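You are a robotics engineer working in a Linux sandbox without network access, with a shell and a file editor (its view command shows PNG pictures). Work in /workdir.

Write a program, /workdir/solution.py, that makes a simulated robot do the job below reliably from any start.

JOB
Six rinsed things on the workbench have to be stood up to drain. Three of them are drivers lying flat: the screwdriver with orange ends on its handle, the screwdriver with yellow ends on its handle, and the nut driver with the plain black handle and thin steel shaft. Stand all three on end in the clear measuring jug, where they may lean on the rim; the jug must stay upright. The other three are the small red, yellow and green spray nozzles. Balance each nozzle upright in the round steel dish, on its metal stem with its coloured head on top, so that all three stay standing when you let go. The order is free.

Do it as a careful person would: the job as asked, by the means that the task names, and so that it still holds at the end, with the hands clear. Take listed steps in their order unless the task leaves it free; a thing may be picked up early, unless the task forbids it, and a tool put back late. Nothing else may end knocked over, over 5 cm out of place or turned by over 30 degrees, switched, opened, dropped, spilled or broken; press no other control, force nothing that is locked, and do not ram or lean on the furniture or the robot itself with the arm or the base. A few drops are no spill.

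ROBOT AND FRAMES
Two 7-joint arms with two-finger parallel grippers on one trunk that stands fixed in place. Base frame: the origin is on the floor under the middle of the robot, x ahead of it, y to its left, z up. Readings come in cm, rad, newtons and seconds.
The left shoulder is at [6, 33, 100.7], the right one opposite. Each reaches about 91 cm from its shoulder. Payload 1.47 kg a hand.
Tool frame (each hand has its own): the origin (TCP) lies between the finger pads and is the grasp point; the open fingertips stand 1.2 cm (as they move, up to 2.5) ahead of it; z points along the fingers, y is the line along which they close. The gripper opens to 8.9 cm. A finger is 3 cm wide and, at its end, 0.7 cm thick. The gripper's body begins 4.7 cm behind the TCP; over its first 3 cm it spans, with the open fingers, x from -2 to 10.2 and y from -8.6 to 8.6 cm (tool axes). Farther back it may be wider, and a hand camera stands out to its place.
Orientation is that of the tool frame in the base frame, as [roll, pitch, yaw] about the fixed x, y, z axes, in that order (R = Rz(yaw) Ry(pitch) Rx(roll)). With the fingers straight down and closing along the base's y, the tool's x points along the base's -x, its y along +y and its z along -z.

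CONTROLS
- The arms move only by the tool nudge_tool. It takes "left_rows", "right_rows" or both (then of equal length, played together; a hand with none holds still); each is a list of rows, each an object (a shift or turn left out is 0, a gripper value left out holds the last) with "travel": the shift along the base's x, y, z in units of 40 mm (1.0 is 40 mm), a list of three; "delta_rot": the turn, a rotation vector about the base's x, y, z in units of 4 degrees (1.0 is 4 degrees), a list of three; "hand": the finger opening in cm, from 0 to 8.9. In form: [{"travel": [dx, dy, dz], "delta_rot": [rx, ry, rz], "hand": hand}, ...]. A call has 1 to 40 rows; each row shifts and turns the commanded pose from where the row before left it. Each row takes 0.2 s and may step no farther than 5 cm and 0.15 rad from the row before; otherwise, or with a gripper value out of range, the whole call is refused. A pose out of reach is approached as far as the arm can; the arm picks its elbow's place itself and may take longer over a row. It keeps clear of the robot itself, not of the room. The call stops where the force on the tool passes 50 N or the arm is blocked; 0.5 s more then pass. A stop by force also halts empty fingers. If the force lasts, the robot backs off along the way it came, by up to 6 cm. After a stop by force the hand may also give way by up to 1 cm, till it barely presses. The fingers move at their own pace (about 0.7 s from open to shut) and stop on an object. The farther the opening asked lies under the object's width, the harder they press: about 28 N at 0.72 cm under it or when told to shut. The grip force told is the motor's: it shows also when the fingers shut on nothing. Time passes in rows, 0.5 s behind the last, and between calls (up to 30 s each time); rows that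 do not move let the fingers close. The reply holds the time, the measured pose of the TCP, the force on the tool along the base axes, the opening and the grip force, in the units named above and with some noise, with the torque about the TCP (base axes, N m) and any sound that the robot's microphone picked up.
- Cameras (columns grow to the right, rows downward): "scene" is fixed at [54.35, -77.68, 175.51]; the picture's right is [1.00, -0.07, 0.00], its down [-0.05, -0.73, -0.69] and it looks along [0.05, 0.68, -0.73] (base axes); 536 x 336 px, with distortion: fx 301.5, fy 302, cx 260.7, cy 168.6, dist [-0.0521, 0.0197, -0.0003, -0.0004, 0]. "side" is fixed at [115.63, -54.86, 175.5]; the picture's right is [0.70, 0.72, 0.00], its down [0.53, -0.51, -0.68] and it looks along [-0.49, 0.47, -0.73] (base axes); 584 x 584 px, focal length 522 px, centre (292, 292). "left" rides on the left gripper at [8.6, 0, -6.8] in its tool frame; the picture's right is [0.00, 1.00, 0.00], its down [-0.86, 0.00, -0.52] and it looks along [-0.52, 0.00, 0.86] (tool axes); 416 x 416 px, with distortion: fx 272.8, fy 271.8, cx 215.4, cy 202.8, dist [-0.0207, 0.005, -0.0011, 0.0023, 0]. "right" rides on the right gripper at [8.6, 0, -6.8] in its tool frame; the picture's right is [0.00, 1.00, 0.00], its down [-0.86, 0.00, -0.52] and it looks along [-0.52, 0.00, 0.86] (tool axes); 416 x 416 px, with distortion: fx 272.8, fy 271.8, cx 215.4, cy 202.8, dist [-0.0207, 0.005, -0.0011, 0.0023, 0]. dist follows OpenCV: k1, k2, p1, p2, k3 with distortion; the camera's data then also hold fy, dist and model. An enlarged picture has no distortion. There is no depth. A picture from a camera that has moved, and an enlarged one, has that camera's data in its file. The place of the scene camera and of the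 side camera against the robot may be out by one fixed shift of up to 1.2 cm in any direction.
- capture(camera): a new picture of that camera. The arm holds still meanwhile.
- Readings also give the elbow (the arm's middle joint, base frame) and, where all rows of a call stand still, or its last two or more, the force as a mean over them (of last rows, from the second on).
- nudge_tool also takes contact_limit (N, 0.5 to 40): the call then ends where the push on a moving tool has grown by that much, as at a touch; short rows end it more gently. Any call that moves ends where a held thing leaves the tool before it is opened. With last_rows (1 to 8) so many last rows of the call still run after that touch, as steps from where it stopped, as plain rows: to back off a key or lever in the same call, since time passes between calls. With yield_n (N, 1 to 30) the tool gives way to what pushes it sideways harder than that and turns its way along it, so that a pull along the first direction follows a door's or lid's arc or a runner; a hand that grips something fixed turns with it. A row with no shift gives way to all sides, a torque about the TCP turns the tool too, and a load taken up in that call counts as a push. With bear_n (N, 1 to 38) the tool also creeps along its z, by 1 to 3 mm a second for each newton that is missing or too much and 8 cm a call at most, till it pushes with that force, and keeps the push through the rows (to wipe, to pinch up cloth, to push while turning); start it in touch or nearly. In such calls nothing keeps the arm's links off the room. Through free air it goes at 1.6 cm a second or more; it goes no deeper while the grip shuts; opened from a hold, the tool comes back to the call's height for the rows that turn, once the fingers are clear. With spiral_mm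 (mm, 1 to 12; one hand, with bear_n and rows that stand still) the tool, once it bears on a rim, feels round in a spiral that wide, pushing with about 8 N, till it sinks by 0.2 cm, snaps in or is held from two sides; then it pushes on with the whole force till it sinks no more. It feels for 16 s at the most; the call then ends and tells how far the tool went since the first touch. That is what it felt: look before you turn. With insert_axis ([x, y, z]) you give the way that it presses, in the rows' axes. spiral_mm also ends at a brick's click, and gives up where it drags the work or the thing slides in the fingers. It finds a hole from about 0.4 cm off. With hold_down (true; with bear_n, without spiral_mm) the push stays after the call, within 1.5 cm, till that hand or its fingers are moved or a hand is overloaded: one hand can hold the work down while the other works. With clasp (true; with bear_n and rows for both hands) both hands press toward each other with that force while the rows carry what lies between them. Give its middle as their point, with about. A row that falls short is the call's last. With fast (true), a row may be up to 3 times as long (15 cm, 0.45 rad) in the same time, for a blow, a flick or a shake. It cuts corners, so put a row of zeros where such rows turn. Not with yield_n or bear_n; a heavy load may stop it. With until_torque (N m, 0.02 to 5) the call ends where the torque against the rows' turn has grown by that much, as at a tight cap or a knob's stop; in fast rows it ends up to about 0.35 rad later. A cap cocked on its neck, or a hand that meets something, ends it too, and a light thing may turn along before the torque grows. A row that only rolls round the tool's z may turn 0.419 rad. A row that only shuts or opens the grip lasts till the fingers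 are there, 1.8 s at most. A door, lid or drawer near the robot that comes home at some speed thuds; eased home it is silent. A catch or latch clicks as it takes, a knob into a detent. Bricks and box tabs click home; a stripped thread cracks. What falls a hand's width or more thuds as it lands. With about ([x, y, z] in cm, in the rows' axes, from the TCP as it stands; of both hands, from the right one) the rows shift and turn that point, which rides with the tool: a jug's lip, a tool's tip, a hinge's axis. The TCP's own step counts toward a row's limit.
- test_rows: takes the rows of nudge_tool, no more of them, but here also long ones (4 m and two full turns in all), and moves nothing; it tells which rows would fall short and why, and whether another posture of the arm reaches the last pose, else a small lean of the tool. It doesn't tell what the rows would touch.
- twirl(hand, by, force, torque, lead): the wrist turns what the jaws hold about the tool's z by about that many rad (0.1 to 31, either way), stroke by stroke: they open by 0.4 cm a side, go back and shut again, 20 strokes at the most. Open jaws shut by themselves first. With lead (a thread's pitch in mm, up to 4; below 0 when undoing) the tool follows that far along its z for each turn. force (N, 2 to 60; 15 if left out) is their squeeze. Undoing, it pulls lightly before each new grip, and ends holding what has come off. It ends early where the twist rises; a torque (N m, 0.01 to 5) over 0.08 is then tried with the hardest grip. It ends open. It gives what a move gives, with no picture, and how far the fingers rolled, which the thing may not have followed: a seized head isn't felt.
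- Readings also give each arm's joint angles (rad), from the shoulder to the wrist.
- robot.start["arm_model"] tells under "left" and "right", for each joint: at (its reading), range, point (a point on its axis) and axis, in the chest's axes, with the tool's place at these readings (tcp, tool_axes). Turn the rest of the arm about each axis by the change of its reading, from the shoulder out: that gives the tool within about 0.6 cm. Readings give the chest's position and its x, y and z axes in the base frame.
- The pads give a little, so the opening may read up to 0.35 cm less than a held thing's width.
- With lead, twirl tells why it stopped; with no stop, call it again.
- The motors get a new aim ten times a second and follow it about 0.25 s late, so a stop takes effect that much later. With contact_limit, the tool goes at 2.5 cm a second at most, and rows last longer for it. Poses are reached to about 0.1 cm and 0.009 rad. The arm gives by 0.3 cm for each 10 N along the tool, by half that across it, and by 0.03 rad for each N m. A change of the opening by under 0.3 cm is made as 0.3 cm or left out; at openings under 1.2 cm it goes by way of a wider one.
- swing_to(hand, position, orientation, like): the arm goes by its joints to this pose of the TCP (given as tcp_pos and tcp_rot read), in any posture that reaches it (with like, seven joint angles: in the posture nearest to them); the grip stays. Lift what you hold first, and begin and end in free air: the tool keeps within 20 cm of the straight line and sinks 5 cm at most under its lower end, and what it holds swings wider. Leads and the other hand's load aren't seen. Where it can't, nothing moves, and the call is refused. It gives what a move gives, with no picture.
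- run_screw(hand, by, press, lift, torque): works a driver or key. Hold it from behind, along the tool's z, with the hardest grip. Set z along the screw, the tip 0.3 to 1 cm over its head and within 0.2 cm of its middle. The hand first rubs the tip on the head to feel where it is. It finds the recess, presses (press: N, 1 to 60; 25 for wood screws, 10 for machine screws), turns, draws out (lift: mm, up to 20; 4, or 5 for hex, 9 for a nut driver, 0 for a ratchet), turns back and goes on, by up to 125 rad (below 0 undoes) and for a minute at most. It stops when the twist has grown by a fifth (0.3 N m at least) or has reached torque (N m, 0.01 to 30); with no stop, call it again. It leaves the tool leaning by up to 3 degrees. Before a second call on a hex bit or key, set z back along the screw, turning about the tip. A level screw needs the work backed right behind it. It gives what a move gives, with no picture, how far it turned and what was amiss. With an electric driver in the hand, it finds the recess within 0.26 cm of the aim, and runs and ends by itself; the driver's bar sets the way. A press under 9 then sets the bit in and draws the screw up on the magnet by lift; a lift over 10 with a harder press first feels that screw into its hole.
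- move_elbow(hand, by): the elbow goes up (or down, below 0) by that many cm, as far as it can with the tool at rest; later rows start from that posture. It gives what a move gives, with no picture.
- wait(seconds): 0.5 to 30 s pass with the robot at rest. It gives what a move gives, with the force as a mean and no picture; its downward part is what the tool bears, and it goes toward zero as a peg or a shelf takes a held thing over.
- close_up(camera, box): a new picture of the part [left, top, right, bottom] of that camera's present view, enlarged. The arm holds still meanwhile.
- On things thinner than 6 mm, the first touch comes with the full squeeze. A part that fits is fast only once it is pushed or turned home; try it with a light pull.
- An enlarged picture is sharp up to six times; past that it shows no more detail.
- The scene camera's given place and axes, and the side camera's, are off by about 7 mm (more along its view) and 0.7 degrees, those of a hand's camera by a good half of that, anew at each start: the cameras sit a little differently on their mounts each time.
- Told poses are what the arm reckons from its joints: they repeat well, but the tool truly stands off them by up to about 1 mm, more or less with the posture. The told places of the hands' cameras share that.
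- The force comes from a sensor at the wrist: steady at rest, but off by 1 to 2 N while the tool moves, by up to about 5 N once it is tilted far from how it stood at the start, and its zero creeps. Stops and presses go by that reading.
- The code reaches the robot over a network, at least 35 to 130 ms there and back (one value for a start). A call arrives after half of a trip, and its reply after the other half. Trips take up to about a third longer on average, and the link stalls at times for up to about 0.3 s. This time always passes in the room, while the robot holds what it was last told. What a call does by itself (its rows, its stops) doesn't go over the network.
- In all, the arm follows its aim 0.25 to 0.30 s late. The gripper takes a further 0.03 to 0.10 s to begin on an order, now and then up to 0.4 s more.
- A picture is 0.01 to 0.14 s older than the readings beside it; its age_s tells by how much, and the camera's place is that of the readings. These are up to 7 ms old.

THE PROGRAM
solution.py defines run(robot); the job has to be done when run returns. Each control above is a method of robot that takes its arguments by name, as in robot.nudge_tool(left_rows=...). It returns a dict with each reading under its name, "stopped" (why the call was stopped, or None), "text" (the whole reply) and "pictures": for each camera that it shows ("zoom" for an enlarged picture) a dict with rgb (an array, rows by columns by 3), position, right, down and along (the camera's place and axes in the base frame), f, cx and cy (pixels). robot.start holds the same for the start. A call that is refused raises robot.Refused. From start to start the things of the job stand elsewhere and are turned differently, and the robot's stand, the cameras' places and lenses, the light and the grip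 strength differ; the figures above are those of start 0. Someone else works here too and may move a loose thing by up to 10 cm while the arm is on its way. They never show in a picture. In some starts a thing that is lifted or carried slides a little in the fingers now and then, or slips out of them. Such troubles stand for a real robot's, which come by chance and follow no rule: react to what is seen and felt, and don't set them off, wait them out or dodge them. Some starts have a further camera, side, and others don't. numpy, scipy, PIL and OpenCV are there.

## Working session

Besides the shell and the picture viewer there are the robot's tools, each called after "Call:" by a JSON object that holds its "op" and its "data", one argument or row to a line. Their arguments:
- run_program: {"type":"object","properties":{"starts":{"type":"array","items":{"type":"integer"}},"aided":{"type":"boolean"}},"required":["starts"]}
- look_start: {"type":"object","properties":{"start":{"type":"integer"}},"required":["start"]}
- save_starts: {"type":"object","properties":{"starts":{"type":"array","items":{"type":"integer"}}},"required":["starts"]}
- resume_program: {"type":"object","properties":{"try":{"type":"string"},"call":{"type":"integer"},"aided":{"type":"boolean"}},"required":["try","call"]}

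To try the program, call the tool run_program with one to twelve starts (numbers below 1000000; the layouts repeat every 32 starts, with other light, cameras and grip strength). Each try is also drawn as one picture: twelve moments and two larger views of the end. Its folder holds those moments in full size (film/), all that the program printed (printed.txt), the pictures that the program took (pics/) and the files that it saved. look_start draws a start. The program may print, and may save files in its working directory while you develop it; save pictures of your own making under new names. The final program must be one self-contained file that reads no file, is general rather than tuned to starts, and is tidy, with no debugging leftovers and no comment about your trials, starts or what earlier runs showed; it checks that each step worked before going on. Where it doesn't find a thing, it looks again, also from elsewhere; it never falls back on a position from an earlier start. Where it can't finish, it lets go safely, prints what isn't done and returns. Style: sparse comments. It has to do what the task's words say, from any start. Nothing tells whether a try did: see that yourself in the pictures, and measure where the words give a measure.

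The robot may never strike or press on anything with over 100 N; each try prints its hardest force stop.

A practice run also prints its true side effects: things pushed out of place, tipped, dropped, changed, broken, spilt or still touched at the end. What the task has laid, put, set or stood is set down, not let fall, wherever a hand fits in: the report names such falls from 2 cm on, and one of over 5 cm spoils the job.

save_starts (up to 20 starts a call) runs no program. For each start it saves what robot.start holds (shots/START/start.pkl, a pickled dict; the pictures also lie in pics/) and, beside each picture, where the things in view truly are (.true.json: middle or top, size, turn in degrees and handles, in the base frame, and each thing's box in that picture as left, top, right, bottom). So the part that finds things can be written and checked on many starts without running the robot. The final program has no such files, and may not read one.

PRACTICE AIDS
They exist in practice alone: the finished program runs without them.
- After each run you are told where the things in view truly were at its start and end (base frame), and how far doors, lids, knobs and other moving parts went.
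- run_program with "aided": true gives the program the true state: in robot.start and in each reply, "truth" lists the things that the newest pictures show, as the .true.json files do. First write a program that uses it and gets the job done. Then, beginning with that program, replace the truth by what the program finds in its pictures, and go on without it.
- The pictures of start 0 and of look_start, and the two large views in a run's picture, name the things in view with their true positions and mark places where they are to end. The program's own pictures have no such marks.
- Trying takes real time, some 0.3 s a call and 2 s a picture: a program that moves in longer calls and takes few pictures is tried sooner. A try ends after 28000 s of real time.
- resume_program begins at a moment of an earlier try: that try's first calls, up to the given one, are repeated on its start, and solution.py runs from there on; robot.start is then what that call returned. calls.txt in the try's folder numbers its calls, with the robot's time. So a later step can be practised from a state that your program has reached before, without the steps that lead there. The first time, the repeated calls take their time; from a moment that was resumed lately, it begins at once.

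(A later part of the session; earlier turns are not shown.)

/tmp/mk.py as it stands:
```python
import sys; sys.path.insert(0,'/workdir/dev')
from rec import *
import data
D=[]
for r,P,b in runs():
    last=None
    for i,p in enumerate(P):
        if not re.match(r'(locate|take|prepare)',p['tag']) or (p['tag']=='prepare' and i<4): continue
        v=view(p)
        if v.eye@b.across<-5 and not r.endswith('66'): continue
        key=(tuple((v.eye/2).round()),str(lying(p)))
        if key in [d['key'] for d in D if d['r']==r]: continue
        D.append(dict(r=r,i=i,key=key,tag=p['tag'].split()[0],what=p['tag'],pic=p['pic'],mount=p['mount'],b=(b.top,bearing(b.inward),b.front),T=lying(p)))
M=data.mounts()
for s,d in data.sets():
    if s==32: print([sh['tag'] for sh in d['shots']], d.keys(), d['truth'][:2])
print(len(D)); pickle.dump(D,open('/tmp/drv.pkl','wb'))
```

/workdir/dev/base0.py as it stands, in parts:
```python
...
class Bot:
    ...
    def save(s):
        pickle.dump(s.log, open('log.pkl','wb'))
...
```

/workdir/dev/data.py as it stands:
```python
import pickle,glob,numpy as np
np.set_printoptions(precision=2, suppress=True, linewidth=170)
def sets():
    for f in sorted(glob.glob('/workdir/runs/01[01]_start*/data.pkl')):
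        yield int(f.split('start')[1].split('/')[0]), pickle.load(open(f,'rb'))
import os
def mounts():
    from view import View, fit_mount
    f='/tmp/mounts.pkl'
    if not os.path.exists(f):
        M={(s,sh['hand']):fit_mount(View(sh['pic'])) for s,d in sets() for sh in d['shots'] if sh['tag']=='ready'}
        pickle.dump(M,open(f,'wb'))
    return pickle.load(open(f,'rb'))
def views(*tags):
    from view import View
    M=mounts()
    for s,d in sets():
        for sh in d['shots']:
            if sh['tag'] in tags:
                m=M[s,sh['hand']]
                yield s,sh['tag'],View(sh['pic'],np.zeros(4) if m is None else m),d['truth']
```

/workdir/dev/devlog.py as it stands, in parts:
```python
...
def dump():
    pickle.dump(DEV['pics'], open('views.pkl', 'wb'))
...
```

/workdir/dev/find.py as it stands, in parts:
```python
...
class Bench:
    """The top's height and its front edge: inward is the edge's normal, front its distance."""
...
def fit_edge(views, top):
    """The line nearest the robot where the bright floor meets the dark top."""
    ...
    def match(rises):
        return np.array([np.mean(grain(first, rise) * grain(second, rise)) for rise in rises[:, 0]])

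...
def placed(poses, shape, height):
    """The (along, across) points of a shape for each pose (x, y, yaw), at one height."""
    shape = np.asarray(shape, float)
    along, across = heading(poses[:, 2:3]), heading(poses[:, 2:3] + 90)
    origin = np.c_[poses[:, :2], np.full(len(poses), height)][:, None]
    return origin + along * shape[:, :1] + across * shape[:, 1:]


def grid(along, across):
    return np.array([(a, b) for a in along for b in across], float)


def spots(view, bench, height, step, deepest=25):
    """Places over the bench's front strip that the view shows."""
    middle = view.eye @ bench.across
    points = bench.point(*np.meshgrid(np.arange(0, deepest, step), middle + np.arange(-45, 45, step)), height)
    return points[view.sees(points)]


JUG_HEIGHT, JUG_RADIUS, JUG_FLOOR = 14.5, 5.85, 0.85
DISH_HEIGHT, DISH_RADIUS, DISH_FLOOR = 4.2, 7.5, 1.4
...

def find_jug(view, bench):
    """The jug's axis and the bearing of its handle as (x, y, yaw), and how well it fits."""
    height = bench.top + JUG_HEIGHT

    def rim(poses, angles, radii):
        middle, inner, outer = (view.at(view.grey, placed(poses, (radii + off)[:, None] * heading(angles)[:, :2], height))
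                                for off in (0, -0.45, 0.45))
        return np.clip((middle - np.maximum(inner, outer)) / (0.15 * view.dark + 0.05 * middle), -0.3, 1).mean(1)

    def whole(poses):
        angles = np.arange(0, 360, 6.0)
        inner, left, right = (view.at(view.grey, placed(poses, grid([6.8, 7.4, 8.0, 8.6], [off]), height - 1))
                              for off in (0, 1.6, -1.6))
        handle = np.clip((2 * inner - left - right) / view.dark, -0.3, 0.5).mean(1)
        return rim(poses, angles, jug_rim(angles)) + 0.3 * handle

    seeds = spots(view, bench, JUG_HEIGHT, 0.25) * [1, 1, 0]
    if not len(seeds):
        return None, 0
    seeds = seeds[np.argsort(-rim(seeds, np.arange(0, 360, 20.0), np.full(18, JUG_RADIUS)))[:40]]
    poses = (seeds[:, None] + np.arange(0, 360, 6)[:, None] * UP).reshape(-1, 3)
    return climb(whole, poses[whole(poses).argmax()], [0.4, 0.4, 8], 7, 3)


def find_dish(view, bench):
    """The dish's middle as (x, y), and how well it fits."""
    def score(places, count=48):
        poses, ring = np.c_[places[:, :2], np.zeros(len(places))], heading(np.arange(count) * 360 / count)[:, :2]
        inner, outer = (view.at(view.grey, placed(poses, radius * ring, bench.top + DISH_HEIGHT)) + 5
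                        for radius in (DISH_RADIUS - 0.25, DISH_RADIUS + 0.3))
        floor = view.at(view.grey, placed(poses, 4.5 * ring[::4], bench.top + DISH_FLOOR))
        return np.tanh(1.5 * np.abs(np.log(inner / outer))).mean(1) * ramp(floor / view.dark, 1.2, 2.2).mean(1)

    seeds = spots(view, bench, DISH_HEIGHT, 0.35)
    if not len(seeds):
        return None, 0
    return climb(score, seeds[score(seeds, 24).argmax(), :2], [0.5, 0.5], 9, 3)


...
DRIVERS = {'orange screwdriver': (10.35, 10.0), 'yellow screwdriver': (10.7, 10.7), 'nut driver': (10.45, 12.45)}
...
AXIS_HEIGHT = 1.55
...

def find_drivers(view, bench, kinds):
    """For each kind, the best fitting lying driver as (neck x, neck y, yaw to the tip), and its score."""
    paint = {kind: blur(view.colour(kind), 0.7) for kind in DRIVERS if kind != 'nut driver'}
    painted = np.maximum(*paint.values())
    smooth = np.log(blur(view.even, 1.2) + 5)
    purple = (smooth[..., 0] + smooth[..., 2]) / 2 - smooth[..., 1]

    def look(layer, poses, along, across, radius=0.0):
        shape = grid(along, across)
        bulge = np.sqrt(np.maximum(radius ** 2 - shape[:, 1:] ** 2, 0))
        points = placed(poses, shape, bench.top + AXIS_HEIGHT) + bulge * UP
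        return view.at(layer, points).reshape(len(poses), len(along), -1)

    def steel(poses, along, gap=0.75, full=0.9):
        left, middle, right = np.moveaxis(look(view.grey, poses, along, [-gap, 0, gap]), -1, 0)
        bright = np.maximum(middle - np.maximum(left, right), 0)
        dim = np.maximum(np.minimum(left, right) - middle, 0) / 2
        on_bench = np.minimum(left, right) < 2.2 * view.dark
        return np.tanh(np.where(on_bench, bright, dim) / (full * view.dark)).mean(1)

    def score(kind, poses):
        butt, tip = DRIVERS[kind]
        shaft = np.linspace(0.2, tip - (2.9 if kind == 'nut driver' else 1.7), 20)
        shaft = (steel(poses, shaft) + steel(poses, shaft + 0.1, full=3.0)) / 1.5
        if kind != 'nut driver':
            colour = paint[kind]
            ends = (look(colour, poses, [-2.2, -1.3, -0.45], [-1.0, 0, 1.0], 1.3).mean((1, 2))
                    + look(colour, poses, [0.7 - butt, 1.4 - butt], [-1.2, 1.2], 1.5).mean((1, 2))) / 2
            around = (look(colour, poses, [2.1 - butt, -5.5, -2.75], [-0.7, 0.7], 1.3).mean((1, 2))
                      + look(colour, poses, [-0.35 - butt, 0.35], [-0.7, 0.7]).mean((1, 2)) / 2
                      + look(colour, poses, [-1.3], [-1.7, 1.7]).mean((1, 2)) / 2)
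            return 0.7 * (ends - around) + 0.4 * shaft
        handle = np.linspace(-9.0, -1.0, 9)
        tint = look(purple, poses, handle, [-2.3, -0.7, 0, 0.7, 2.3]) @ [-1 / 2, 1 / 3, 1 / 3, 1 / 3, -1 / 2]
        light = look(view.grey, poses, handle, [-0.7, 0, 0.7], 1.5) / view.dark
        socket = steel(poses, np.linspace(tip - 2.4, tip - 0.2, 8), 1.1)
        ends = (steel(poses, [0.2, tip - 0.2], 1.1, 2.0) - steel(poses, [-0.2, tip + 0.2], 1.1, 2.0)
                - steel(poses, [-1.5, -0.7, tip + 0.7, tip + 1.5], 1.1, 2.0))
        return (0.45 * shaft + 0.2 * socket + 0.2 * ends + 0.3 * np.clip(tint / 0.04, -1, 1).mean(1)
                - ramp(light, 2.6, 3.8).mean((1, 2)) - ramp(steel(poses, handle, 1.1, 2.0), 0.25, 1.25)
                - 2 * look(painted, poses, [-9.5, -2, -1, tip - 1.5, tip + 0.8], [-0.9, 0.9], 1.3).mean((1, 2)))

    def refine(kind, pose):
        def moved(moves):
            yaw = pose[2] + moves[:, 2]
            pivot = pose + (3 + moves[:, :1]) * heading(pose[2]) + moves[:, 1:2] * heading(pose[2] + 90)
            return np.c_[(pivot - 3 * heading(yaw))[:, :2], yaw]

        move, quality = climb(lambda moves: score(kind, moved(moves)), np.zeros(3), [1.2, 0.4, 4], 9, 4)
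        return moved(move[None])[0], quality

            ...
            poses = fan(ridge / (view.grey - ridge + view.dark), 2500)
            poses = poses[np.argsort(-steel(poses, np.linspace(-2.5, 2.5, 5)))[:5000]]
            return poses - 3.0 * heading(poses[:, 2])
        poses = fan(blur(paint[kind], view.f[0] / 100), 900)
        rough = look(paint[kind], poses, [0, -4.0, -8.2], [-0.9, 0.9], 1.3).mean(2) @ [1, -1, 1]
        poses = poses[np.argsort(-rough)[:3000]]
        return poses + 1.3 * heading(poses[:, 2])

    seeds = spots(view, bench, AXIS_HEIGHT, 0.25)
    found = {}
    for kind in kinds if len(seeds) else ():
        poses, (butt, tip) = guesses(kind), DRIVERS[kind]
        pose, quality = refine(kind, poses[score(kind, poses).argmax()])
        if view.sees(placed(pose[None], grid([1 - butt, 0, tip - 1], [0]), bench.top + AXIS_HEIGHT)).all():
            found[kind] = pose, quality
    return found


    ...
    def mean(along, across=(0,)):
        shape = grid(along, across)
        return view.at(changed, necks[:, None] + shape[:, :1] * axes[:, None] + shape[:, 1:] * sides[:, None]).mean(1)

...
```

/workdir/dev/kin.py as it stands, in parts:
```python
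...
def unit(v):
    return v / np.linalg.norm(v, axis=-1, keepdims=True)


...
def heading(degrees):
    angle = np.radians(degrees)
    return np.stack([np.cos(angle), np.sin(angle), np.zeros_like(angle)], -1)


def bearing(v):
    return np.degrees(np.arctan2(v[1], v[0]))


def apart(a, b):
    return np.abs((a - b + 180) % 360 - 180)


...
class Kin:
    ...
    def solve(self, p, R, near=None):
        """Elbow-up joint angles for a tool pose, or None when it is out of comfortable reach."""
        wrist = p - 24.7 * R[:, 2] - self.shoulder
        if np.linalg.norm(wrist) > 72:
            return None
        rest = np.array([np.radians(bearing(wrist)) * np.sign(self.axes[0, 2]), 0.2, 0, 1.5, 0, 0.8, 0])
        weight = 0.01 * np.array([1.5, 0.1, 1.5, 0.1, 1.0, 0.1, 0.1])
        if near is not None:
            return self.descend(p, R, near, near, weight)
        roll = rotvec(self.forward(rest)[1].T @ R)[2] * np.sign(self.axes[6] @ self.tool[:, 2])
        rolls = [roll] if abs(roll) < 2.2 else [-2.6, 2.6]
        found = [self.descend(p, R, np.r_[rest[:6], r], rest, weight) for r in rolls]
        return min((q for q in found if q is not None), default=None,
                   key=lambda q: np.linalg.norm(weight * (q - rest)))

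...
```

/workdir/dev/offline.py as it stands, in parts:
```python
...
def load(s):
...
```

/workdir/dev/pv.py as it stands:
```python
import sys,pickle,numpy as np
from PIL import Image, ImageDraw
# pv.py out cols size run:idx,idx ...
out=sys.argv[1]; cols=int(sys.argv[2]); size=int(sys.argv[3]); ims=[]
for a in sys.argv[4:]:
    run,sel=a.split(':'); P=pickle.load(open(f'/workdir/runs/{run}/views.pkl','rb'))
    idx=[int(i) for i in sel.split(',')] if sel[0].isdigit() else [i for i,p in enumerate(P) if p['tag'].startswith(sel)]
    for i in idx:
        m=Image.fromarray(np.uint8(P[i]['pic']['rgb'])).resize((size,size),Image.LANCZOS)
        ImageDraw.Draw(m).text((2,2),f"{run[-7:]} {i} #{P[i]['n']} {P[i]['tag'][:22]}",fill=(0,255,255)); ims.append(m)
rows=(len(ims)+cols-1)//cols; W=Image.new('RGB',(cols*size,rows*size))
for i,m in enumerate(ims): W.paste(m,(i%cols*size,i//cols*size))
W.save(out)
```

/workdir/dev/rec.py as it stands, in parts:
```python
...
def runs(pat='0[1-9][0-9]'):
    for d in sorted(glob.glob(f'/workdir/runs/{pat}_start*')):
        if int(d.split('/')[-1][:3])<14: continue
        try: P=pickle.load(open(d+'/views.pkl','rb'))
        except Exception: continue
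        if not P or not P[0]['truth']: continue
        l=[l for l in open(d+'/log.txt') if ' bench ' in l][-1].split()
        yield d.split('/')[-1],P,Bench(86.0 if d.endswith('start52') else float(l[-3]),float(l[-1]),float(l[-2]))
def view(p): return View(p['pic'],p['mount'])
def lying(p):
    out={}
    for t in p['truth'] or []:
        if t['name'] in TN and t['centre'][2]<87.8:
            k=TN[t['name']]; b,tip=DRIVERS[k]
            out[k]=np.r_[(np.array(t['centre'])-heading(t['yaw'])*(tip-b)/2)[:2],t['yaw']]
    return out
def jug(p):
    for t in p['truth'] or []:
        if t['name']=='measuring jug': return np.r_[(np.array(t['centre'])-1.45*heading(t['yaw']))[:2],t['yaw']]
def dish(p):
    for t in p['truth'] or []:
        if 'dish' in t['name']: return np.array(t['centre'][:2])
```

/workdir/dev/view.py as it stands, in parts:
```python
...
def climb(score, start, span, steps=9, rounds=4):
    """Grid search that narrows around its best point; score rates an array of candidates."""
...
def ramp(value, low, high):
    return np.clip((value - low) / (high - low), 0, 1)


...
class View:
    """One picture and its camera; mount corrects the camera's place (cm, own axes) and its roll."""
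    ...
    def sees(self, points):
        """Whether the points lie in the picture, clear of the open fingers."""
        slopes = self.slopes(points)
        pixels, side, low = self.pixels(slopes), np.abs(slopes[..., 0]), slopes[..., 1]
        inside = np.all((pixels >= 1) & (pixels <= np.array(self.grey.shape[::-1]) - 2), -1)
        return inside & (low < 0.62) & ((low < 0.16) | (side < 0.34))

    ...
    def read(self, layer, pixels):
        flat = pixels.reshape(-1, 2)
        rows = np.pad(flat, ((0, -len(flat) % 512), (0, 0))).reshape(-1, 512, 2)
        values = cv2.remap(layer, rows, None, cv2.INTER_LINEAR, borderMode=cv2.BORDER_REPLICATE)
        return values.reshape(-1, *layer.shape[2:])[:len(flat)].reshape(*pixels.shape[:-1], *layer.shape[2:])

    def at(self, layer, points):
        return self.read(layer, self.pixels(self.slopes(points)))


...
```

```bash
cd /workdir; cat >> /tmp/mk.py <<'E'
for s,d in data.sets():
    vs={}
    for sh in d['shots']:
        m=M[s,sh['hand']]; vs.setdefault(sh['tag'],[]).append((sh['pic'],np.zeros(4) if m is None else m))
    b=fit_edge([View(*a) for a in vs['ready']+vs['drivers']],86.0)
    for t in ('drivers','jug','nozzles'):
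        D.append(dict(r=f'old{s}',i=t,tag='old',what=t,pic=vs[t][0][0],mount=vs[t][0][1],b=(b.top,bearing(b.inward),b.front),T=lying(d)))
print(len(D)); pickle.dump(D,open('/tmp/drv.pkl','wb'))
E
python /tmp/mk.py | tail -1
cat > /tmp/t_nut.py <<'E'
import sys; sys.path.insert(0,'/workdir/dev')
from rec import *
from multiprocessing import Pool
cv2.setNumThreads(1)
D=pickle.load(open('/tmp/drv.pkl','rb'))
k=sys.argv[1] if len(sys.argv)>1 else 'nut driver'
def one(j):
    d=D[j]; v=View(d['pic'],d['mount']); b=Bench(*d['b']); T=d['T'].get(k)
    if d['tag']=='take': return None
    f=find_drivers(v,b,[k]).get(k)
    vis=T is not None and v.sees(placed(T[None],grid([-9,0,10],[0]),87.5)).all()
    if f is None: return j,vis,None,0
    e=None
    if T is not None:
        x=np.r_[f[0][:2]-T[:2],0]; e=np.array([x@heading(T[2]),x@heading(T[2]+90),(f[0][2]-T[2]+180)%360-180])
    return j,vis,e,f[1]
R=[r for r in Pool(2).map(one,range(len(D))) if r]
good=[r for r in R if r[2] is not None and abs(r[2][1])<1 and abs(r[2][2])<6 and abs(r[2][0])<5]
E=np.array([r[2] for r in good]); q=np.array([r[3] for r in good])
print(len(good),'mean',E.mean(0),'sd',E.std(0),'max',abs(E).max(0),'q',np.percentile(q,[0,5,25,50,100]))
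for r in good:
    if abs(r[2][0])>0.7 or r[3]<np.percentile(q,6): print('  off',D[r[0]]['r'],D[r[0]]['i'],D[r[0]]['what'][:20],r[1],r[2],round(r[3],2))
bad=[r for r in R if not any(r is g for g in good)]
print('missed',[(D[r[0]]['r'],D[r[0]]['i'],round(r[3],2)) for r in bad if r[1]])
print('false',[(D[r[0]]['r'],D[r[0]]['i'],round(float(r[3]),2)) for r in sorted(bad,key=lambda r:-r[3])[:8]])
E
time python /tmp/t_nut.py
```

```text
239
71 mean [-0.9   0.09 -0.51] sd [1.13 0.22 1.18] max [2.85 0.61 2.83] q [0.82 0.84 0.93 1.   1.19]
  off 015_start81 5 prepare True [-2.12  0.18 -0.8 ] 0.9
  off 015_start81 6 prepare True [-1.91  0.37 -2.73] 0.88
  off 015_start81 12 locate orange screwd True [-2.1   0.06 -0.1 ] 0.93
  off 015_start81 19 locate yellow screwd True [-2.08  0.04 -0.17] 0.93
  off 015_start81 23 locate yellow screwd True [-2.1   0.05 -0.17] 0.92
  off 015_start81 30 locate nut driver True [-2.13  0.01 -0.48] 0.89
  off 015_start81 51 locate yellow nozzle True [-2.08  0.2  -1.18] 0.93
  off 015_start81 52 locate yellow nozzle True [-1.87  0.33 -2.81] 0.9
  off 015_start81 69 locate nut driver True [-1.89  0.37 -0.55] 0.95
  off 015_start86 5 prepare True [-2.49  0.23  0.58] 0.96
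  off 015_start86 6 prepare True [-2.68  0.16 -0.49] 0.86
  off 015_start86 19 locate nut driver True [-2.69  0.2  -1.04] 0.86
  off 015_start86 25 locate nut driver True [-2.51  0.19  0.68] 0.97
  off 015_start86 26 locate nut driver True [-2.72  0.    0.35] 0.83
  off 015_start86 29 locate nut driver True [-2.81  0.23 -1.42] 0.84
  off 015_start86 31 locate nut driver True [-2.56  0.11  1.07] 0.93
  off 015_start86 32 locate nut driver True [-2.79  0.17 -2.  ] 0.82
  off 015_start86 70 locate nut driver True [-2.66  0.09 -0.24] 0.9
  off 015_start86 73 locate nut driver True [-2.85  0.22 -1.17] 0.83
  off 015_start86 75 locate nut driver True [-2.51  0.27  0.73] 0.97
  off 015_start86 76 locate nut driver True [-2.77  0.18 -1.03] 0.82
  off 015_start86 79 locate nut driver True [-2.8   0.06 -0.2 ] 0.85
  off 015_start86 81 locate nut driver True [-2.6   0.2  -0.24] 0.93
  off 015_start86 82 locate nut driver True [-2.79  0.14 -2.07] 0.85
missed [('015_start86', 12, 0), ('old42', 'drivers', 0)]
false [('015_start78', 4, 0.75), ('015_start70', 55, 0.73), ('015_start66', 4, 0.72), ('015_start81', 4, 0.72), ('old34', 'jug', 0.71), ('015_start70', 18, 0.68), ('015_start66', 11, 0.68), ('015_start66', 18, 0.67)]
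real	2m31.952s
user	3m38.791s
sys	1m5.827s
```

```bash
cd /workdir/dev; python - <<'E'
s=open('find.py').read()
old=s[s.index("        ends = (steel(poses, [0.2, tip - 0.2]"):s.index("    def refine(kind, pose):")]
new='''        neck = steel(poses, [0.25, 0.6, 1.0], 0.55, 1.5) - steel(poses, [-0.3, -0.8, -1.4, -2.0], 0.55, 1.5)
        beyond = steel(poses, [tip + 0.4, tip + 0.9, tip + 1.5], 1.1, 2.0)
        spot = look(view.grey, poses, [-10.15, -9.5, -8.8], [-0.6, -0.3, 0, 0.3, 0.6], 1.3).min(-1)
        hole = ramp(np.minimum(spot[:, 0], spot[:, 2]) / (spot[:, 1] + 3), 1.0, 2.0)
        return (0.4 * shaft + 0.1 * socket + 0.3 * neck - 0.2 * beyond + 0.2 * hole + 0.3 * np.clip(tint / 0.04, -1, 1).mean(1)
                - ramp(light, 2.6, 3.8).mean((1, 2)) - ramp(steel(poses, handle, 1.1, 2.0), 0.25, 1.25)
                - 2 * look(painted, poses, [-9.5, -2, -1, tip - 1.5, tip + 0.8], [-0.9, 0.9], 1.3).mean((1, 2)))

'''
s=s.replace(old,new)
s=s.replace("np.zeros(3), [1.2, 0.4, 4], 9, 4)","np.zeros(3), [1.6, 0.4, 4], 11, 4)")
open('find.py','w').write(s)
E
time python /tmp/t_nut.py
```

```text
73 mean [ 0.11  0.03 -0.22] sd [0.19 0.21 1.38] max [0.56 0.67 3.15] q [1.06 1.11 1.15 1.21 1.36]
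  off 015_start81 30 locate nut driver True [ 0.02  0.2  -2.47] 1.11
  off 015_start86 26 locate nut driver True [ 0.18 -0.11  1.37] 1.11
  off 015_start86 32 locate nut driver True [ 0.18 -0.12  0.15] 1.09
  off 015_start86 73 locate nut driver True [ 0.17 -0.09  1.39] 1.11
  off 015_start86 76 locate nut driver True [ 0.25 -0.08  1.61] 1.06
missed []
false [('old34', 'jug', 0.76), ('015_start81', 4, 0.75), ('old32', 'jug', 0.74), ('old48', 'jug', 0.7), ('015_start70', 24, 0.7), ('015_start86', 4, 0.7), ('015_start88', 4, 0.7), ('015_start78', 11, 0.69)]
real	4m18.490s
user	5m17.128s
sys	1m47.808s
```

```bash
cd /workdir/dev; python - <<'E'
s=open('find.py').read()
s=s.replace('''def find_drivers(view, bench, kinds):
    """For each kind, the best fitting lying driver as (neck x, neck y, yaw to the tip), and its score."""''','''def find_drivers(view, bench, kinds, near=None):
    """For each kind, the best fitting lying driver (near a pose, if given) as (neck x, neck y, yaw to the tip), and its score."""''')
s=s.replace('''    seeds = spots(view, bench, AXIS_HEIGHT, 0.25)
    found = {}
''','''    if near is not None:
        return {kind: refine(kind, near) for kind in kinds}
    seeds = spots(view, bench, AXIS_HEIGHT, 0.25)
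    found = {}
''')
open('find.py','w').write(s)
E
cat > /tmp/t_near.py <<'E'
import sys; sys.path.insert(0,'/workdir/dev')
from rec import *
D=pickle.load(open('/tmp/drv.pkl','rb')); rng=np.random.default_rng(0)
for d in D:
    m=re.match(r'take (nut driver|\w+ screwdriver)',d['what'])
    if not m or m[1] not in d['T']: continue
    k=m[1]; v=View(d['pic'],d['mount']); b=Bench(*d['b']); T=d['T'][k]
    p,q=find_drivers(v,b,[k],T)[k]; x=np.r_[p[:2]-T[:2],0]
    qs=[]
    for a in range(0,360,45):
        for rr in (2.5,5):
            S=T+rr*heading(T[2]+a); pp,qq=find_drivers(v,b,[k],S)[k]; y=np.r_[pp[:2]-S[:2],0]
            if abs(y@heading(T[2]))<1.5 and abs(y@heading(T[2]+90))<0.6: qs.append((round(float(qq),2),a,rr))
    print(d['r'][-2:],d['i'],k[:3],np.array([x@heading(T[2]),x@heading(T[2]+90),p[2]-T[2]]),round(float(q),2),sorted(qs)[-2:])
E
python /tmp/t_near.py | sort -k3,3
```

```text
52 12 nut [ 0.74  0.   -1.48] 1.06 [(0.14, 135, 2.5), (0.72, 180, 2.5)]
66 14 nut [ 0.83 -0.16  0.  ] 1.24 [(-0.04, 90, 5), (0.15, 270, 5)]
70 14 nut [ 0.7  -0.14 -0.66] 1.04 [(0.13, 135, 2.5), (0.14, 225, 5)]
74 14 nut [ 0.32 -0.1  -0.7 ] 1.22 [(0.06, 270, 5), (0.72, 180, 2.5)]
76 37 nut [ 0.64 -0.01 -0.14] 1.29 [(0.29, 225, 2.5), (0.89, 180, 2.5)]
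78 28 nut [ 0.16  0.18 -0.14] 1.21 [(0.0, 270, 2.5), (0.07, 225, 5)]
81 35 nut [ 0.59  0.23 -2.21] 1.0 [(0.66, 180, 5), (0.82, 180, 2.5)]
81 67 nut [ 0.5   0.26 -2.6 ] 1.01 [(0.64, 180, 5), (0.76, 180, 2.5)]
81 71 nut [ 0.59  0.19 -0.14] 1.08 [(0.46, 45, 2.5), (0.82, 180, 2.5)]
86 21 nut [ 0.38  0.21 -0.88] 1.02 [(0.58, 180, 5), (0.74, 180, 2.5)]
88 22 nut [0.26 0.15 0.11] 1.22 [(0.16, 90, 5), (0.95, 180, 2.5)]
52 21 ora [-0.7  -0.15  0.28] 0.63 [(0.28, 225, 2.5), (0.28, 270, 2.5)]
66 24 ora [-0.43  0.05  0.64] 0.63 [(0.28, 225, 2.5), (0.28, 270, 2.5)]
70 29 ora [-0.54  0.03  0.39] 0.64 [(0.28, 225, 2.5), (0.28, 270, 2.5)]
74 21 ora [-1.2  -0.18  0.25] 0.62 [(0.28, 270, 2.5), (0.62, 180, 2.5)]
76 24 ora [-0.72  0.   -0.33] 0.58 [(0.26, 225, 2.5), (0.26, 270, 2.5)]
78 14 ora [-0.8  -0.    0.61] 0.61 [(0.26, 225, 2.5), (0.26, 270, 2.5)]
81 14 ora [-0.42 -0.14  0.5 ] 0.62 [(0.28, 225, 2.5), (0.28, 270, 2.5)]
86 14 ora [-0.83  0.13  0.94] 0.62 [(0.28, 225, 2.5), (0.28, 270, 2.5)]
88 14 ora [-0.56  0.32  1.7 ] 0.37 [(0.2, 225, 2.5), (0.26, 90, 2.5)]
88 18 ora [-0.66  0.15  2.46] 0.61 [(0.28, 90, 2.5), (0.28, 135, 2.5)]
88 65 ora [-0.69  0.13  2.46] 0.55 [(0.27, 90, 2.5), (0.27, 135, 2.5)]
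52 28 yel [-0.58 -0.09  0.08] 0.62 [(0.27, 225, 2.5), (0.27, 270, 2.5)]
66 31 yel [-0.37 -0.05  0.63] 0.65 [(0.28, 225, 2.5), (0.28, 270, 2.5)]
70 21 yel [-0.43 -0.01 -1.58] 0.84 [(0.27, 225, 2.5), (0.27, 270, 2.5)]
70 25 yel [-0.19 -0.1  -0.33] 0.91 [(0.21, 0, 5), (0.31, 0, 2.5)]
70 56 yel [-0.22 -0.04 -0.88] 0.92 [(0.21, 0, 5), (0.31, 0, 2.5)]
70 59 yel [-0.59 -0.22 -0.55] 0.74 [(0.28, 225, 2.5), (0.28, 270, 2.5)]
74 28 yel [-0.77  0.18 -1.2 ] 0.7 [(0.25, 270, 2.5), (0.3, 0, 2.5)]
74 33 yel [-0.79  0.21 -0.79] 0.66 [(0.23, 90, 2.5), (0.29, 0, 2.5)]
76 17 yel [-0.48 -0.09 -1.3 ] 0.78 [(0.24, 135, 2.5), (0.25, 90, 2.5)]
78 21 yel [-0.86  0.    0.33] 0.61 [(0.26, 225, 2.5), (0.26, 270, 2.5)]
81 21 yel [-0.4  -0.14  0.36] 0.62 [(0.27, 270, 2.5), (0.28, 0, 5)]
81 25 yel [-0.4  -0.14 -0.42] 0.62 [(0.28, 225, 2.5), (0.28, 270, 2.5)]
86 42 yel [-0.77  0.09  0.49] 0.64 [(0.27, 270, 2.5), (0.28, 0, 5)]
88 33 yel [-0.8  -0.06  0.29] 0.63 [(0.27, 270, 2.5), (0.28, 0, 5)]
```

```bash
cd /workdir/dev; python - <<'E'
s=open('find.py').read()
s=s.replace('''def find_jug(view, bench):
    """The jug's axis and the bearing of its handle as (x, y, yaw), and how well it fits."""''','''def find_jug(view, bench, near=None):
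    """The jug's axis and the bearing of its handle as (x, y, yaw), near a pose if given, and how well it fits."""''')
s=s.replace('''    seeds = spots(view, bench, JUG_HEIGHT, 0.25) * [1, 1, 0]
''','''    if near is not None:
        return climb(whole, near, [0.9, 0.9, 8], 11, 3)
    seeds = spots(view, bench, JUG_HEIGHT, 0.25) * [1, 1, 0]
''')
s=s.replace('''def find_dish(view, bench):
    """The dish's middle as (x, y), and how well it fits."""''','''def find_dish(view, bench, near=None):
    """The dish's middle as (x, y), near a place if given, and how well it fits."""''')
s=s.replace('''    seeds = spots(view, bench, DISH_HEIGHT, 0.35)
''','''    if near is not None:
        return climb(score, near, [0.9, 0.9], 11, 3)
    seeds = spots(view, bench, DISH_HEIGHT, 0.35)
''')
open('find.py','w').write(s)
E
cat > /tmp/t_ves.py <<'E'
import sys; sys.path.insert(0,'/workdir/dev')
from rec import *
for r,P,b in runs():
    J=Dh=None; seen=set()
    for i,p in enumerate(P):
        J=jug(p) if jug(p) is not None else J; Dh=dish(p) if dish(p) is not None else Dh
        if re.match('empty',p['tag']): f,T=find_jug,J
        elif re.match(r'carry \w+ nozzle',p['tag']): f,T=find_dish,Dh
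        elif re.match('locate jug',p['tag']):
            q=find_jug(view(p),b); print(r[-2:],i,'top',(q[0]-J)[:2],round(apart(q[0][2],J[2])),round(float(q[1]),2)); continue
        else: continue
        v=view(p); x,q=f(v,b,T)
        qs=[round(float(f(v,b,T+rr*heading(a)[:len(T)])[1]),2) for a in range(0,360,45) for rr in (2.5,5,8)]
        print(r[-2:],i,f.__name__[5:],(x-T)[:2],round(float(q),2),sorted(qs)[-2:])
E
python /tmp/t_ves.py | sort -s -k3,3 | paste - -
```

```text
52 36 dish [-0.08  0.18] 0.46 [0.25, 0.28]	52 43 dish [-0.17 -0.22] 0.36 [0.22, 0.24]
52 50 dish [-0.08  0.14] 0.56 [0.3, 0.3]	66 39 dish [-0.04 -0.32] 0.4 [0.21, 0.22]
66 46 dish [ 0.23 -0.29] 0.43 [0.23, 0.24]	70 37 dish [-0.09  0.29] 0.67 [0.34, 0.39]
70 44 dish [-0.18 -0.15] 0.64 [0.33, 0.35]	70 51 dish [-0.18  0.21] 0.47 [0.23, 0.24]
74 41 dish [-0.29  0.18] 0.43 [0.29, 0.29]	74 55 dish [-0.2   0.22] 0.53 [0.32, 0.32]
76 45 dish [-0.04 -0.04] 0.46 [0.24, 0.25]	76 52 dish [ 0.03 -0.25] 0.36 [0.18, 0.19]
76 59 dish [-0.    0.07] 0.55 [0.32, 0.32]	78 36 dish [0.04 0.  ] 0.44 [0.24, 0.26]
78 43 dish [-0.15  0.  ] 0.31 [0.22, 0.23]	78 50 dish [ 0.   -0.26] 0.58 [0.3, 0.3]
81 40 dish [-0.21 -0.04] 0.35 [0.19, 0.22]	81 61 dish [ 0.03 -0.01] 0.6 [0.29, 0.29]
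86 59 dish [ 0.26 -0.04] 0.47 [0.29, 0.33]	86 66 dish [0.04 0.29] 0.64 [0.34, 0.36]
88 41 dish [-0.21  0.  ] 0.66 [0.36, 0.36]	88 52 dish [-0.33  0.14] 0.68 [0.38, 0.38]
88 59 dish [-0.32  0.25] 0.45 [0.26, 0.26]	52 11 jug [0.03 0.03] 0.54 [0.2, 0.2]
52 20 jug [ 0.03 -0.04] 0.48 [0.14, 0.15]	52 27 jug [0.04 0.15] 0.41 [0.17, 0.19]
66 13 jug [-0.18  0.04] 0.34 [0.17, 0.19]	66 20 jug [0.07 0.46] 0.16 [0.12, 0.13]
66 23 jug [0.04 0.25] 0.14 [0.11, 0.12]	66 30 jug [0.98 0.49] -0.04 [0.11, 0.27]
70 13 jug [-0.15  0.03] 0.54 [0.18, 0.18]	70 20 jug [-0.32 -0.03] 0.47 [0.13, 0.19]
70 28 jug [-0.29  0.  ] 0.52 [0.14, 0.17]	70 58 jug [-0.14  0.  ] 0.58 [0.13, 0.15]
74 13 jug [-0.42 -0.03] 0.4 [0.17, 0.18]	74 20 jug [-0.39  0.11] 0.4 [0.15, 0.15]
74 27 jug [-0.36 -0.5 ] 0.42 [0.19, 0.19]	74 32 jug [-0.36 -0.51] 0.39 [0.19, 0.2]
76 13 jug [ 0.55 -0.33] 0.6 [0.18, 0.46]	76 16 jug [ 0.58 -0.36] 0.58 [0.17, 0.19]
76 23 jug [ 0.33 -0.68] 0.35 [0.18, 0.34]	76 36 jug [ 0.06 -0.51] 0.43 [0.21, 0.24]
78 13 jug [-0.36 -0.14] 0.77 [0.21, 0.22]	78 20 jug [-0.33 -0.15] 0.71 [0.23, 0.25]
78 27 jug [-0.36 -0.14] 0.75 [0.19, 0.21]	81 13 jug [-0.33  0.06] 0.41 [0.19, 0.23]
81 20 jug [-0.36  0.15] 0.49 [0.17, 0.17]	81 24 jug [-0.36  0.15] 0.47 [0.15, 0.22]
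81 31 jug [-0.54 -0.15] 0.25 [0.1, 0.1]	81 34 jug [-0.4  -0.04] 0.28 [0.12, 0.12]
81 66 jug [-0.36 -0.14] 0.31 [0.12, 0.16]	81 70 jug [-0.28  0.03] 0.29 [0.12, 0.13]
86 13 jug [0.   0.22] 0.56 [0.18, 0.18]	86 20 jug [-0.03  0.25] 0.53 [0.21, 0.24]
86 41 jug [0.11 0.15] 0.65 [0.19, 0.19]	86 71 jug [-0.15  0.11] 0.34 [0.15, 0.15]
88 13 jug [-0.39 -0.22] 0.48 [0.21, 0.23]	88 17 jug [-0.36 -0.18] 0.52 [0.22, 0.23]
88 21 jug [-0.3  -0.32] 0.42 [0.19, 0.25]	88 25 jug [-0.36 -0.39] 0.36 [0.24, 0.24]
88 32 jug [-0.36 -0.21] 0.59 [0.22, 0.28]	88 64 jug [-0.5  -0.18] 0.42 [0.17, 0.21]
52 9 top [-0.1  -0.04] 1 1.15	52 18 top [-0.12 -0.05] 2 0.99
52 25 top [ 0.08 -0.09] 1 0.91	66 11 top [-0.06 -0.11] 2 1.15
66 18 top [-0.1  -0.13] 0 1.07	66 21 top [-0.09 -0.11] 0 1.07
66 28 top [-0.15 -0.1 ] 3 0.97	70 11 top [-0.05 -0.04] 3 1.05
70 18 top [-0.12  0.06] 4 0.95	70 22 top [-0.05 -0.19] 166 0.88
70 26 top [-0.13  0.04] 5 0.94	70 54 top [-0.02  0.06] 112 0.8
74 11 top [ 0.08 -0.15] 2 1.14	74 18 top [ 0.06 -0.2 ] 3 1.0
74 25 top [ 0.13 -0.24] 2 0.96	74 29 top [ 0.22 -0.23] 3 0.94
76 11 top [-0.27  0.13] 0 0.8	76 14 top [-0.14  0.1 ] 5 0.96
76 21 top [-0.1   0.11] 160 0.73	76 28 top [-0.27  0.09] 33 0.54
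76 29 top [-0.32  0.11] 3 0.65	76 30 top [-0.33  0.27] 5 0.46
76 31 top [-4.41 56.36] 179 0.32	76 32 top [-11.31 -23.31] 145 0.3
76 33 top [-21.9  -28.16] 41 0.22	76 34 top [-0.24  0.06] 1 0.72
78 11 top [ 0.06 -0.06] 0 1.11	78 18 top [ 0.09 -0.07] 1 1.04
78 25 top [ 0.08 -0.08] 0 0.92	81 11 top [ 0.01 -0.14] 3 0.94
81 18 top [ 0.03 -0.16] 2 0.87	81 22 top [ 0.05 -0.17] 4 0.86
81 29 top [ 0.03 -0.29] 19 0.73	81 32 top [ 0.01 -0.13] 5 0.73
81 64 top [ 0.03 -0.13] 3 0.77	81 68 top [ 0.09 -0.15] 4 0.74
86 11 top [ 0.13 -0.03] 169 0.81	86 18 top [ 0.15 -0.04] 165 0.78
86 22 top [ 0.13 -0.05] 162 0.79	86 39 top [ 0.1  -0.06] 164 0.79
86 69 top [-0.2   0.07] 11 0.62	86 72 top [-0.07  0.07] 15 0.62
88 11 top [-0.2  -0.15] 2 1.05	88 15 top [-0.17  0.01] 2 1.06
88 19 top [-0.18 -0.06] 0 1.04	88 23 top [-0.19 -0.11] 2 1.05
88 30 top [-0.21 -0.09] 1 0.87	88 62 top [-0.25 -0.18] 0 0.83
```

```bash
cd /workdir; python dev/pv.py /tmp/m.png 4 390 015_start66:13,20,30,32 015_start86:11,69 015_start76:21,28 015_start70:22,54 015_start81:31,29
```

```text
(no output)
```

View /tmp/m.png

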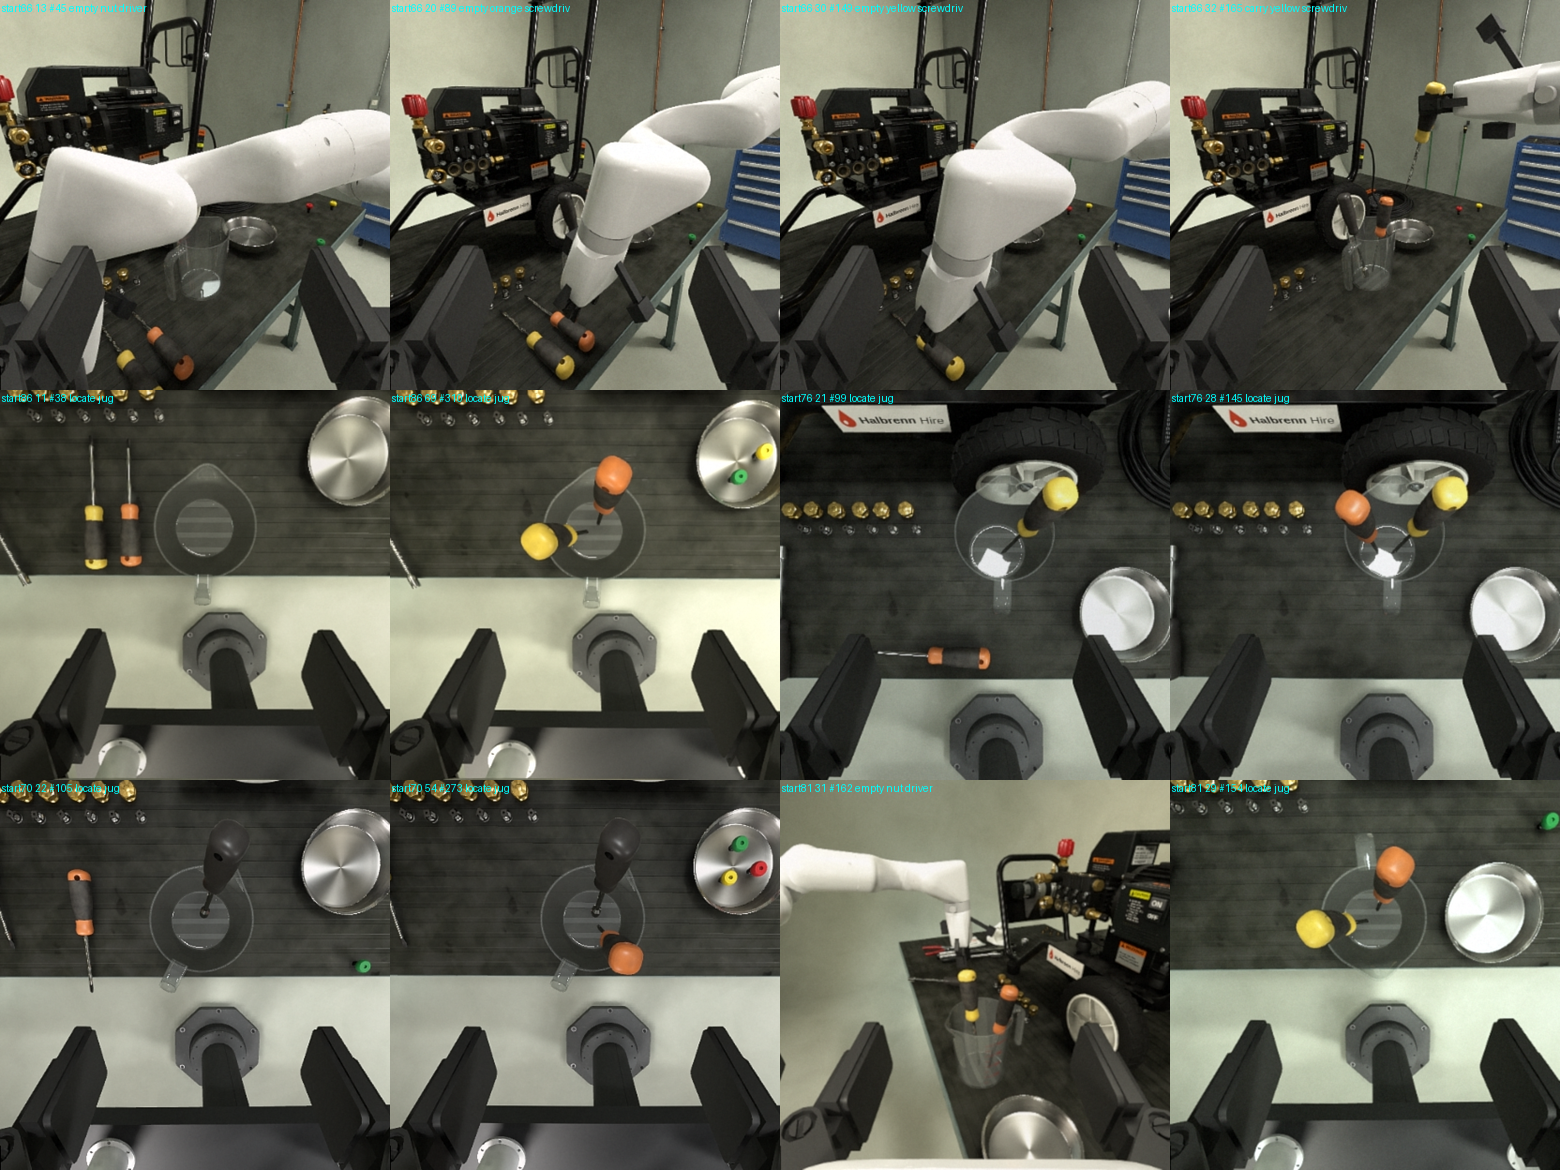

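```bash
cd /workdir; cat > dev/held.py <<'E'
import sys,re,numpy as np
for f in sys.argv[1:]:
    out=[];cur=None
    for l in open(f+'/log.txt'):
        if ' expect ' in l:
            cur=[float(l.split()[0]),l.split('expect')[1].strip(),[],''];out.append(cur)
        elif 'HELD' in l and cur:
            v=np.array(re.search(r'\[(.*)\]',l)[1].split(),float); cur[3]=l.split('HELD')[1].split()[0]
            if not cur[2] or np.linalg.norm(v-cur[2][-1][1])>0.25: cur[2].append((float(l.split()[0])-cur[0],v))
        elif ' held [' in l and cur: cur[1]+=' fit'+re.search(r'held (\[.*?\])',l)[1]
        elif 'slipped' in l and cur: cur[1]+=' SLIP@%.1f'%(float(l.split()[0])-cur[0])
    print(f)
    for t,e,h,n in out: print('  ',n[:5],re.sub(' +',' ',e),' '.join('%.0fs:%s'%(a,','.join('%.1f'%x for x in v)) for a,v in h))
E
python dev/held.py runs/015*
```

```text
runs/015_start66
   nut [-5.55 -0. 4.34] fit[-6.06 0. 4.94] 2s:-5.9,0.0,4.2
   cross [-7.11 0. 3.81] fit[-7.35 0. 4.21] 2s:-7.2,0.2,3.7 53s:-7.4,0.0,3.7
   flat [-6.55 -0. 3.68] fit[-6.64 0. 4.02] 2s:-6.8,0.1,3.5
   spray [-0.33 -0. 1.85] 2s:-0.3,-0.1,1.6
   spray [-0.34 0. 1.83] 2s:-0.2,-0.1,1.6
runs/015_start70
   nut [-5.87 0. 3.44] fit[-6.39 0. 3.92] 2s:-6.1,0.1,3.4
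   cross [-7.46 0. 1.78] fit[-7.85 0. 1.93] 2s:-7.6,0.2,1.7
   spray [-0.35 0. 1.82] 2s:-0.2,0.1,1.7
   spray [-0.35 0. 1.8 ] 2s:-0.3,-0.0,1.8
   spray [-0.34 0. 1.79] 2s:-0.1,0.1,1.7
   flat [-4.16 0. 0.26] 2s:-4.3,0.1,0.2
   flat [-6.64 0. 3.62] fit[-6.92 0. 4.13] 2s:-6.9,0.1,3.7
runs/015_start74
   nut [-5.87 0. 3.41] fit[-6.67 0. 3.85] 2s:-5.8,0.2,3.4 18s:-5.8,-0.0,3.2
   cross [-7.13 0. 3.79] fit[-7.21 0. 3.66] 2s:-7.1,0.1,3.7 34s:-7.0,-0.1,3.6
   flat [-6.89 0. 0.74] fit[-7.25 0. 0.8 ] 3s:-7.3,-0.2,0.6 16s:-7.5,-0.1,0.6
   spray [-0.41 0. 1.82] 2s:-0.2,0.0,1.8
   spray [-0.39 0. 1.87] SLIP@3.4 2s:-0.1,0.1,1.9
   spray [-0.36 0. 1.83] 2s:-0.1,0.1,1.8
runs/015_start76
   flat [-6.95 -0. 0.85] fit[-7.73 0. 1.51] 2s:-7.0,-0.0,0.8
   cross [-7.17 0. 3.77] fit[-7.01 0. 4.64] 2s:-7.3,-0.3,3.8
   nut [-5.87 0. 3.42] fit[-6.8 0. 4.61] 2s:-6.2,0.1,3.5
   spray [-0.35 0. 1.83] 2s:-0.3,-0.0,1.8
   spray [-0.36 0. 1.85] 2s:-0.4,-0.0,1.8
   spray [-0.42 -0. 1.86] 2s:-0.4,0.0,1.8
runs/015_start78
   cross [-7.17 0. 3.74] fit[-7.25 0. 3.79] 2s:-7.1,0.3,3.7 11s:-7.0,0.0,3.6
   flat [-6.36 -0. 4.45] fit[-6.52 0. 4.49] 2s:-6.5,0.1,4.4
   nut [-6.01 0. 0.89] fit[-6.52 0. 0.81] 2s:-6.3,-0.1,0.8
   spray [-0.42 -0. 1.78] 2s:-0.2,-0.0,1.7 7s:-0.4,0.1,2.0
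   spray [-0.35 -0. 1.8 ] 2s:-0.2,0.0,1.8
   spray [-0.45 0. 1.84] 2s:-0.3,-0.0,1.8
runs/015_start81
   cross [-6.99 0. 3.78] fit[-7.66 0. 3.97] 2s:-7.2,0.1,3.5
   flat [-6.54 0. 3.72] SLIP@1.5 2s:-5.1,0.8,8.4
   flat [-6.59 -0. 3.69] fit[-7.05 0. 3.59] 2s:-6.8,0.1,3.4
   spray [-0.42 0. 1.81] 2s:-0.0,-0.0,1.6
   spray [-0.41 0. 1.71] SLIP@10.4 2s:0.0,0.0,1.4
   spray [-0.61 -0. 1.97] 2s:-0.3,0.1,1.8
   nut [-6.1 0. 0.86] SLIP@2.2 2s:-8.4,0.0,8.3
   nut [-6.09 0. 0.97] fit[-8.54 0. 0.59] 2s:-8.0,-0.0,0.5
runs/015_start86
   cross [-7.1 -0. 3.79] fit[-7.31 0. 3.87] 2s:-7.4,0.1,3.8
   flat [-6.58 -0. 3.76] fit[-6.29 0. 3.7 ] 2s:-6.9,-0.0,3.8
   spray [-0.36 0. 1.81] 2s:-0.3,0.0,1.6
   spray [-0.44 0. 1.79] 2s:-0.4,-0.0,1.7
runs/015_start88
   nut [-6.14 -0. 1.76] fit[-6.25 0. 1.65] 2s:-6.1,-0.1,1.8
   flat [-6.55 0. 3.68] fit[-5.93 0. 3.84] 2s:-7.0,0.1,3.8
   spray [-0.38 -0. 1.89] 2s:-0.2,0.1,1.9
   spray [-0.46 0. 2.04] 2s:-0.3,0.1,2.1
   spray [-0.38 0. 1.76] 2s:-0.1,0.1,1.8
   cross [-6.77 0. 4.72] fit[-6.61 0. 4.91] 2s:-7.2,0.1,4.8
```

```bash
cd /workdir; cat > /tmp/t_held.py <<'E'
import sys; sys.path.insert(0,'/workdir/dev')
from rec import *
from PIL import Image
S=[]
for r,P,b in runs():
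    H=[p for p in P if 'holder' in p]
    for a,c in zip(H[::2],H[1::2]):
        if len(S)>=16 or r[-2:] in('52','78','86'): continue
        v=view(c); k=c['load']; p,R=c['holder']; neck,ax=c['held']; butt,tip=DRIVERS[k]
        n,u=p+R@neck,R@ax; side=unit(np.cross(u,n-v.eye))
        al,ac=np.arange(-13,15,0.05),np.arange(-4,4,0.05)
        im=v.at(v.rgb,n+al[:,None,None]*u+ac[None,:,None]*side); im=255*(im/255)**0.7
        for x in (-butt,0,tip): im[np.argmin(abs(al-x)),60:100:2]=[255,0,0]
        im[::4,80]=[255,0,0]
        S.append(im)
Image.fromarray(np.uint8(np.vstack([np.hstack(S[:8]),np.hstack(S[8:16])]))).save('/tmp/m.png')
E
python /tmp/t_held.py
```

```text
(no output)
```

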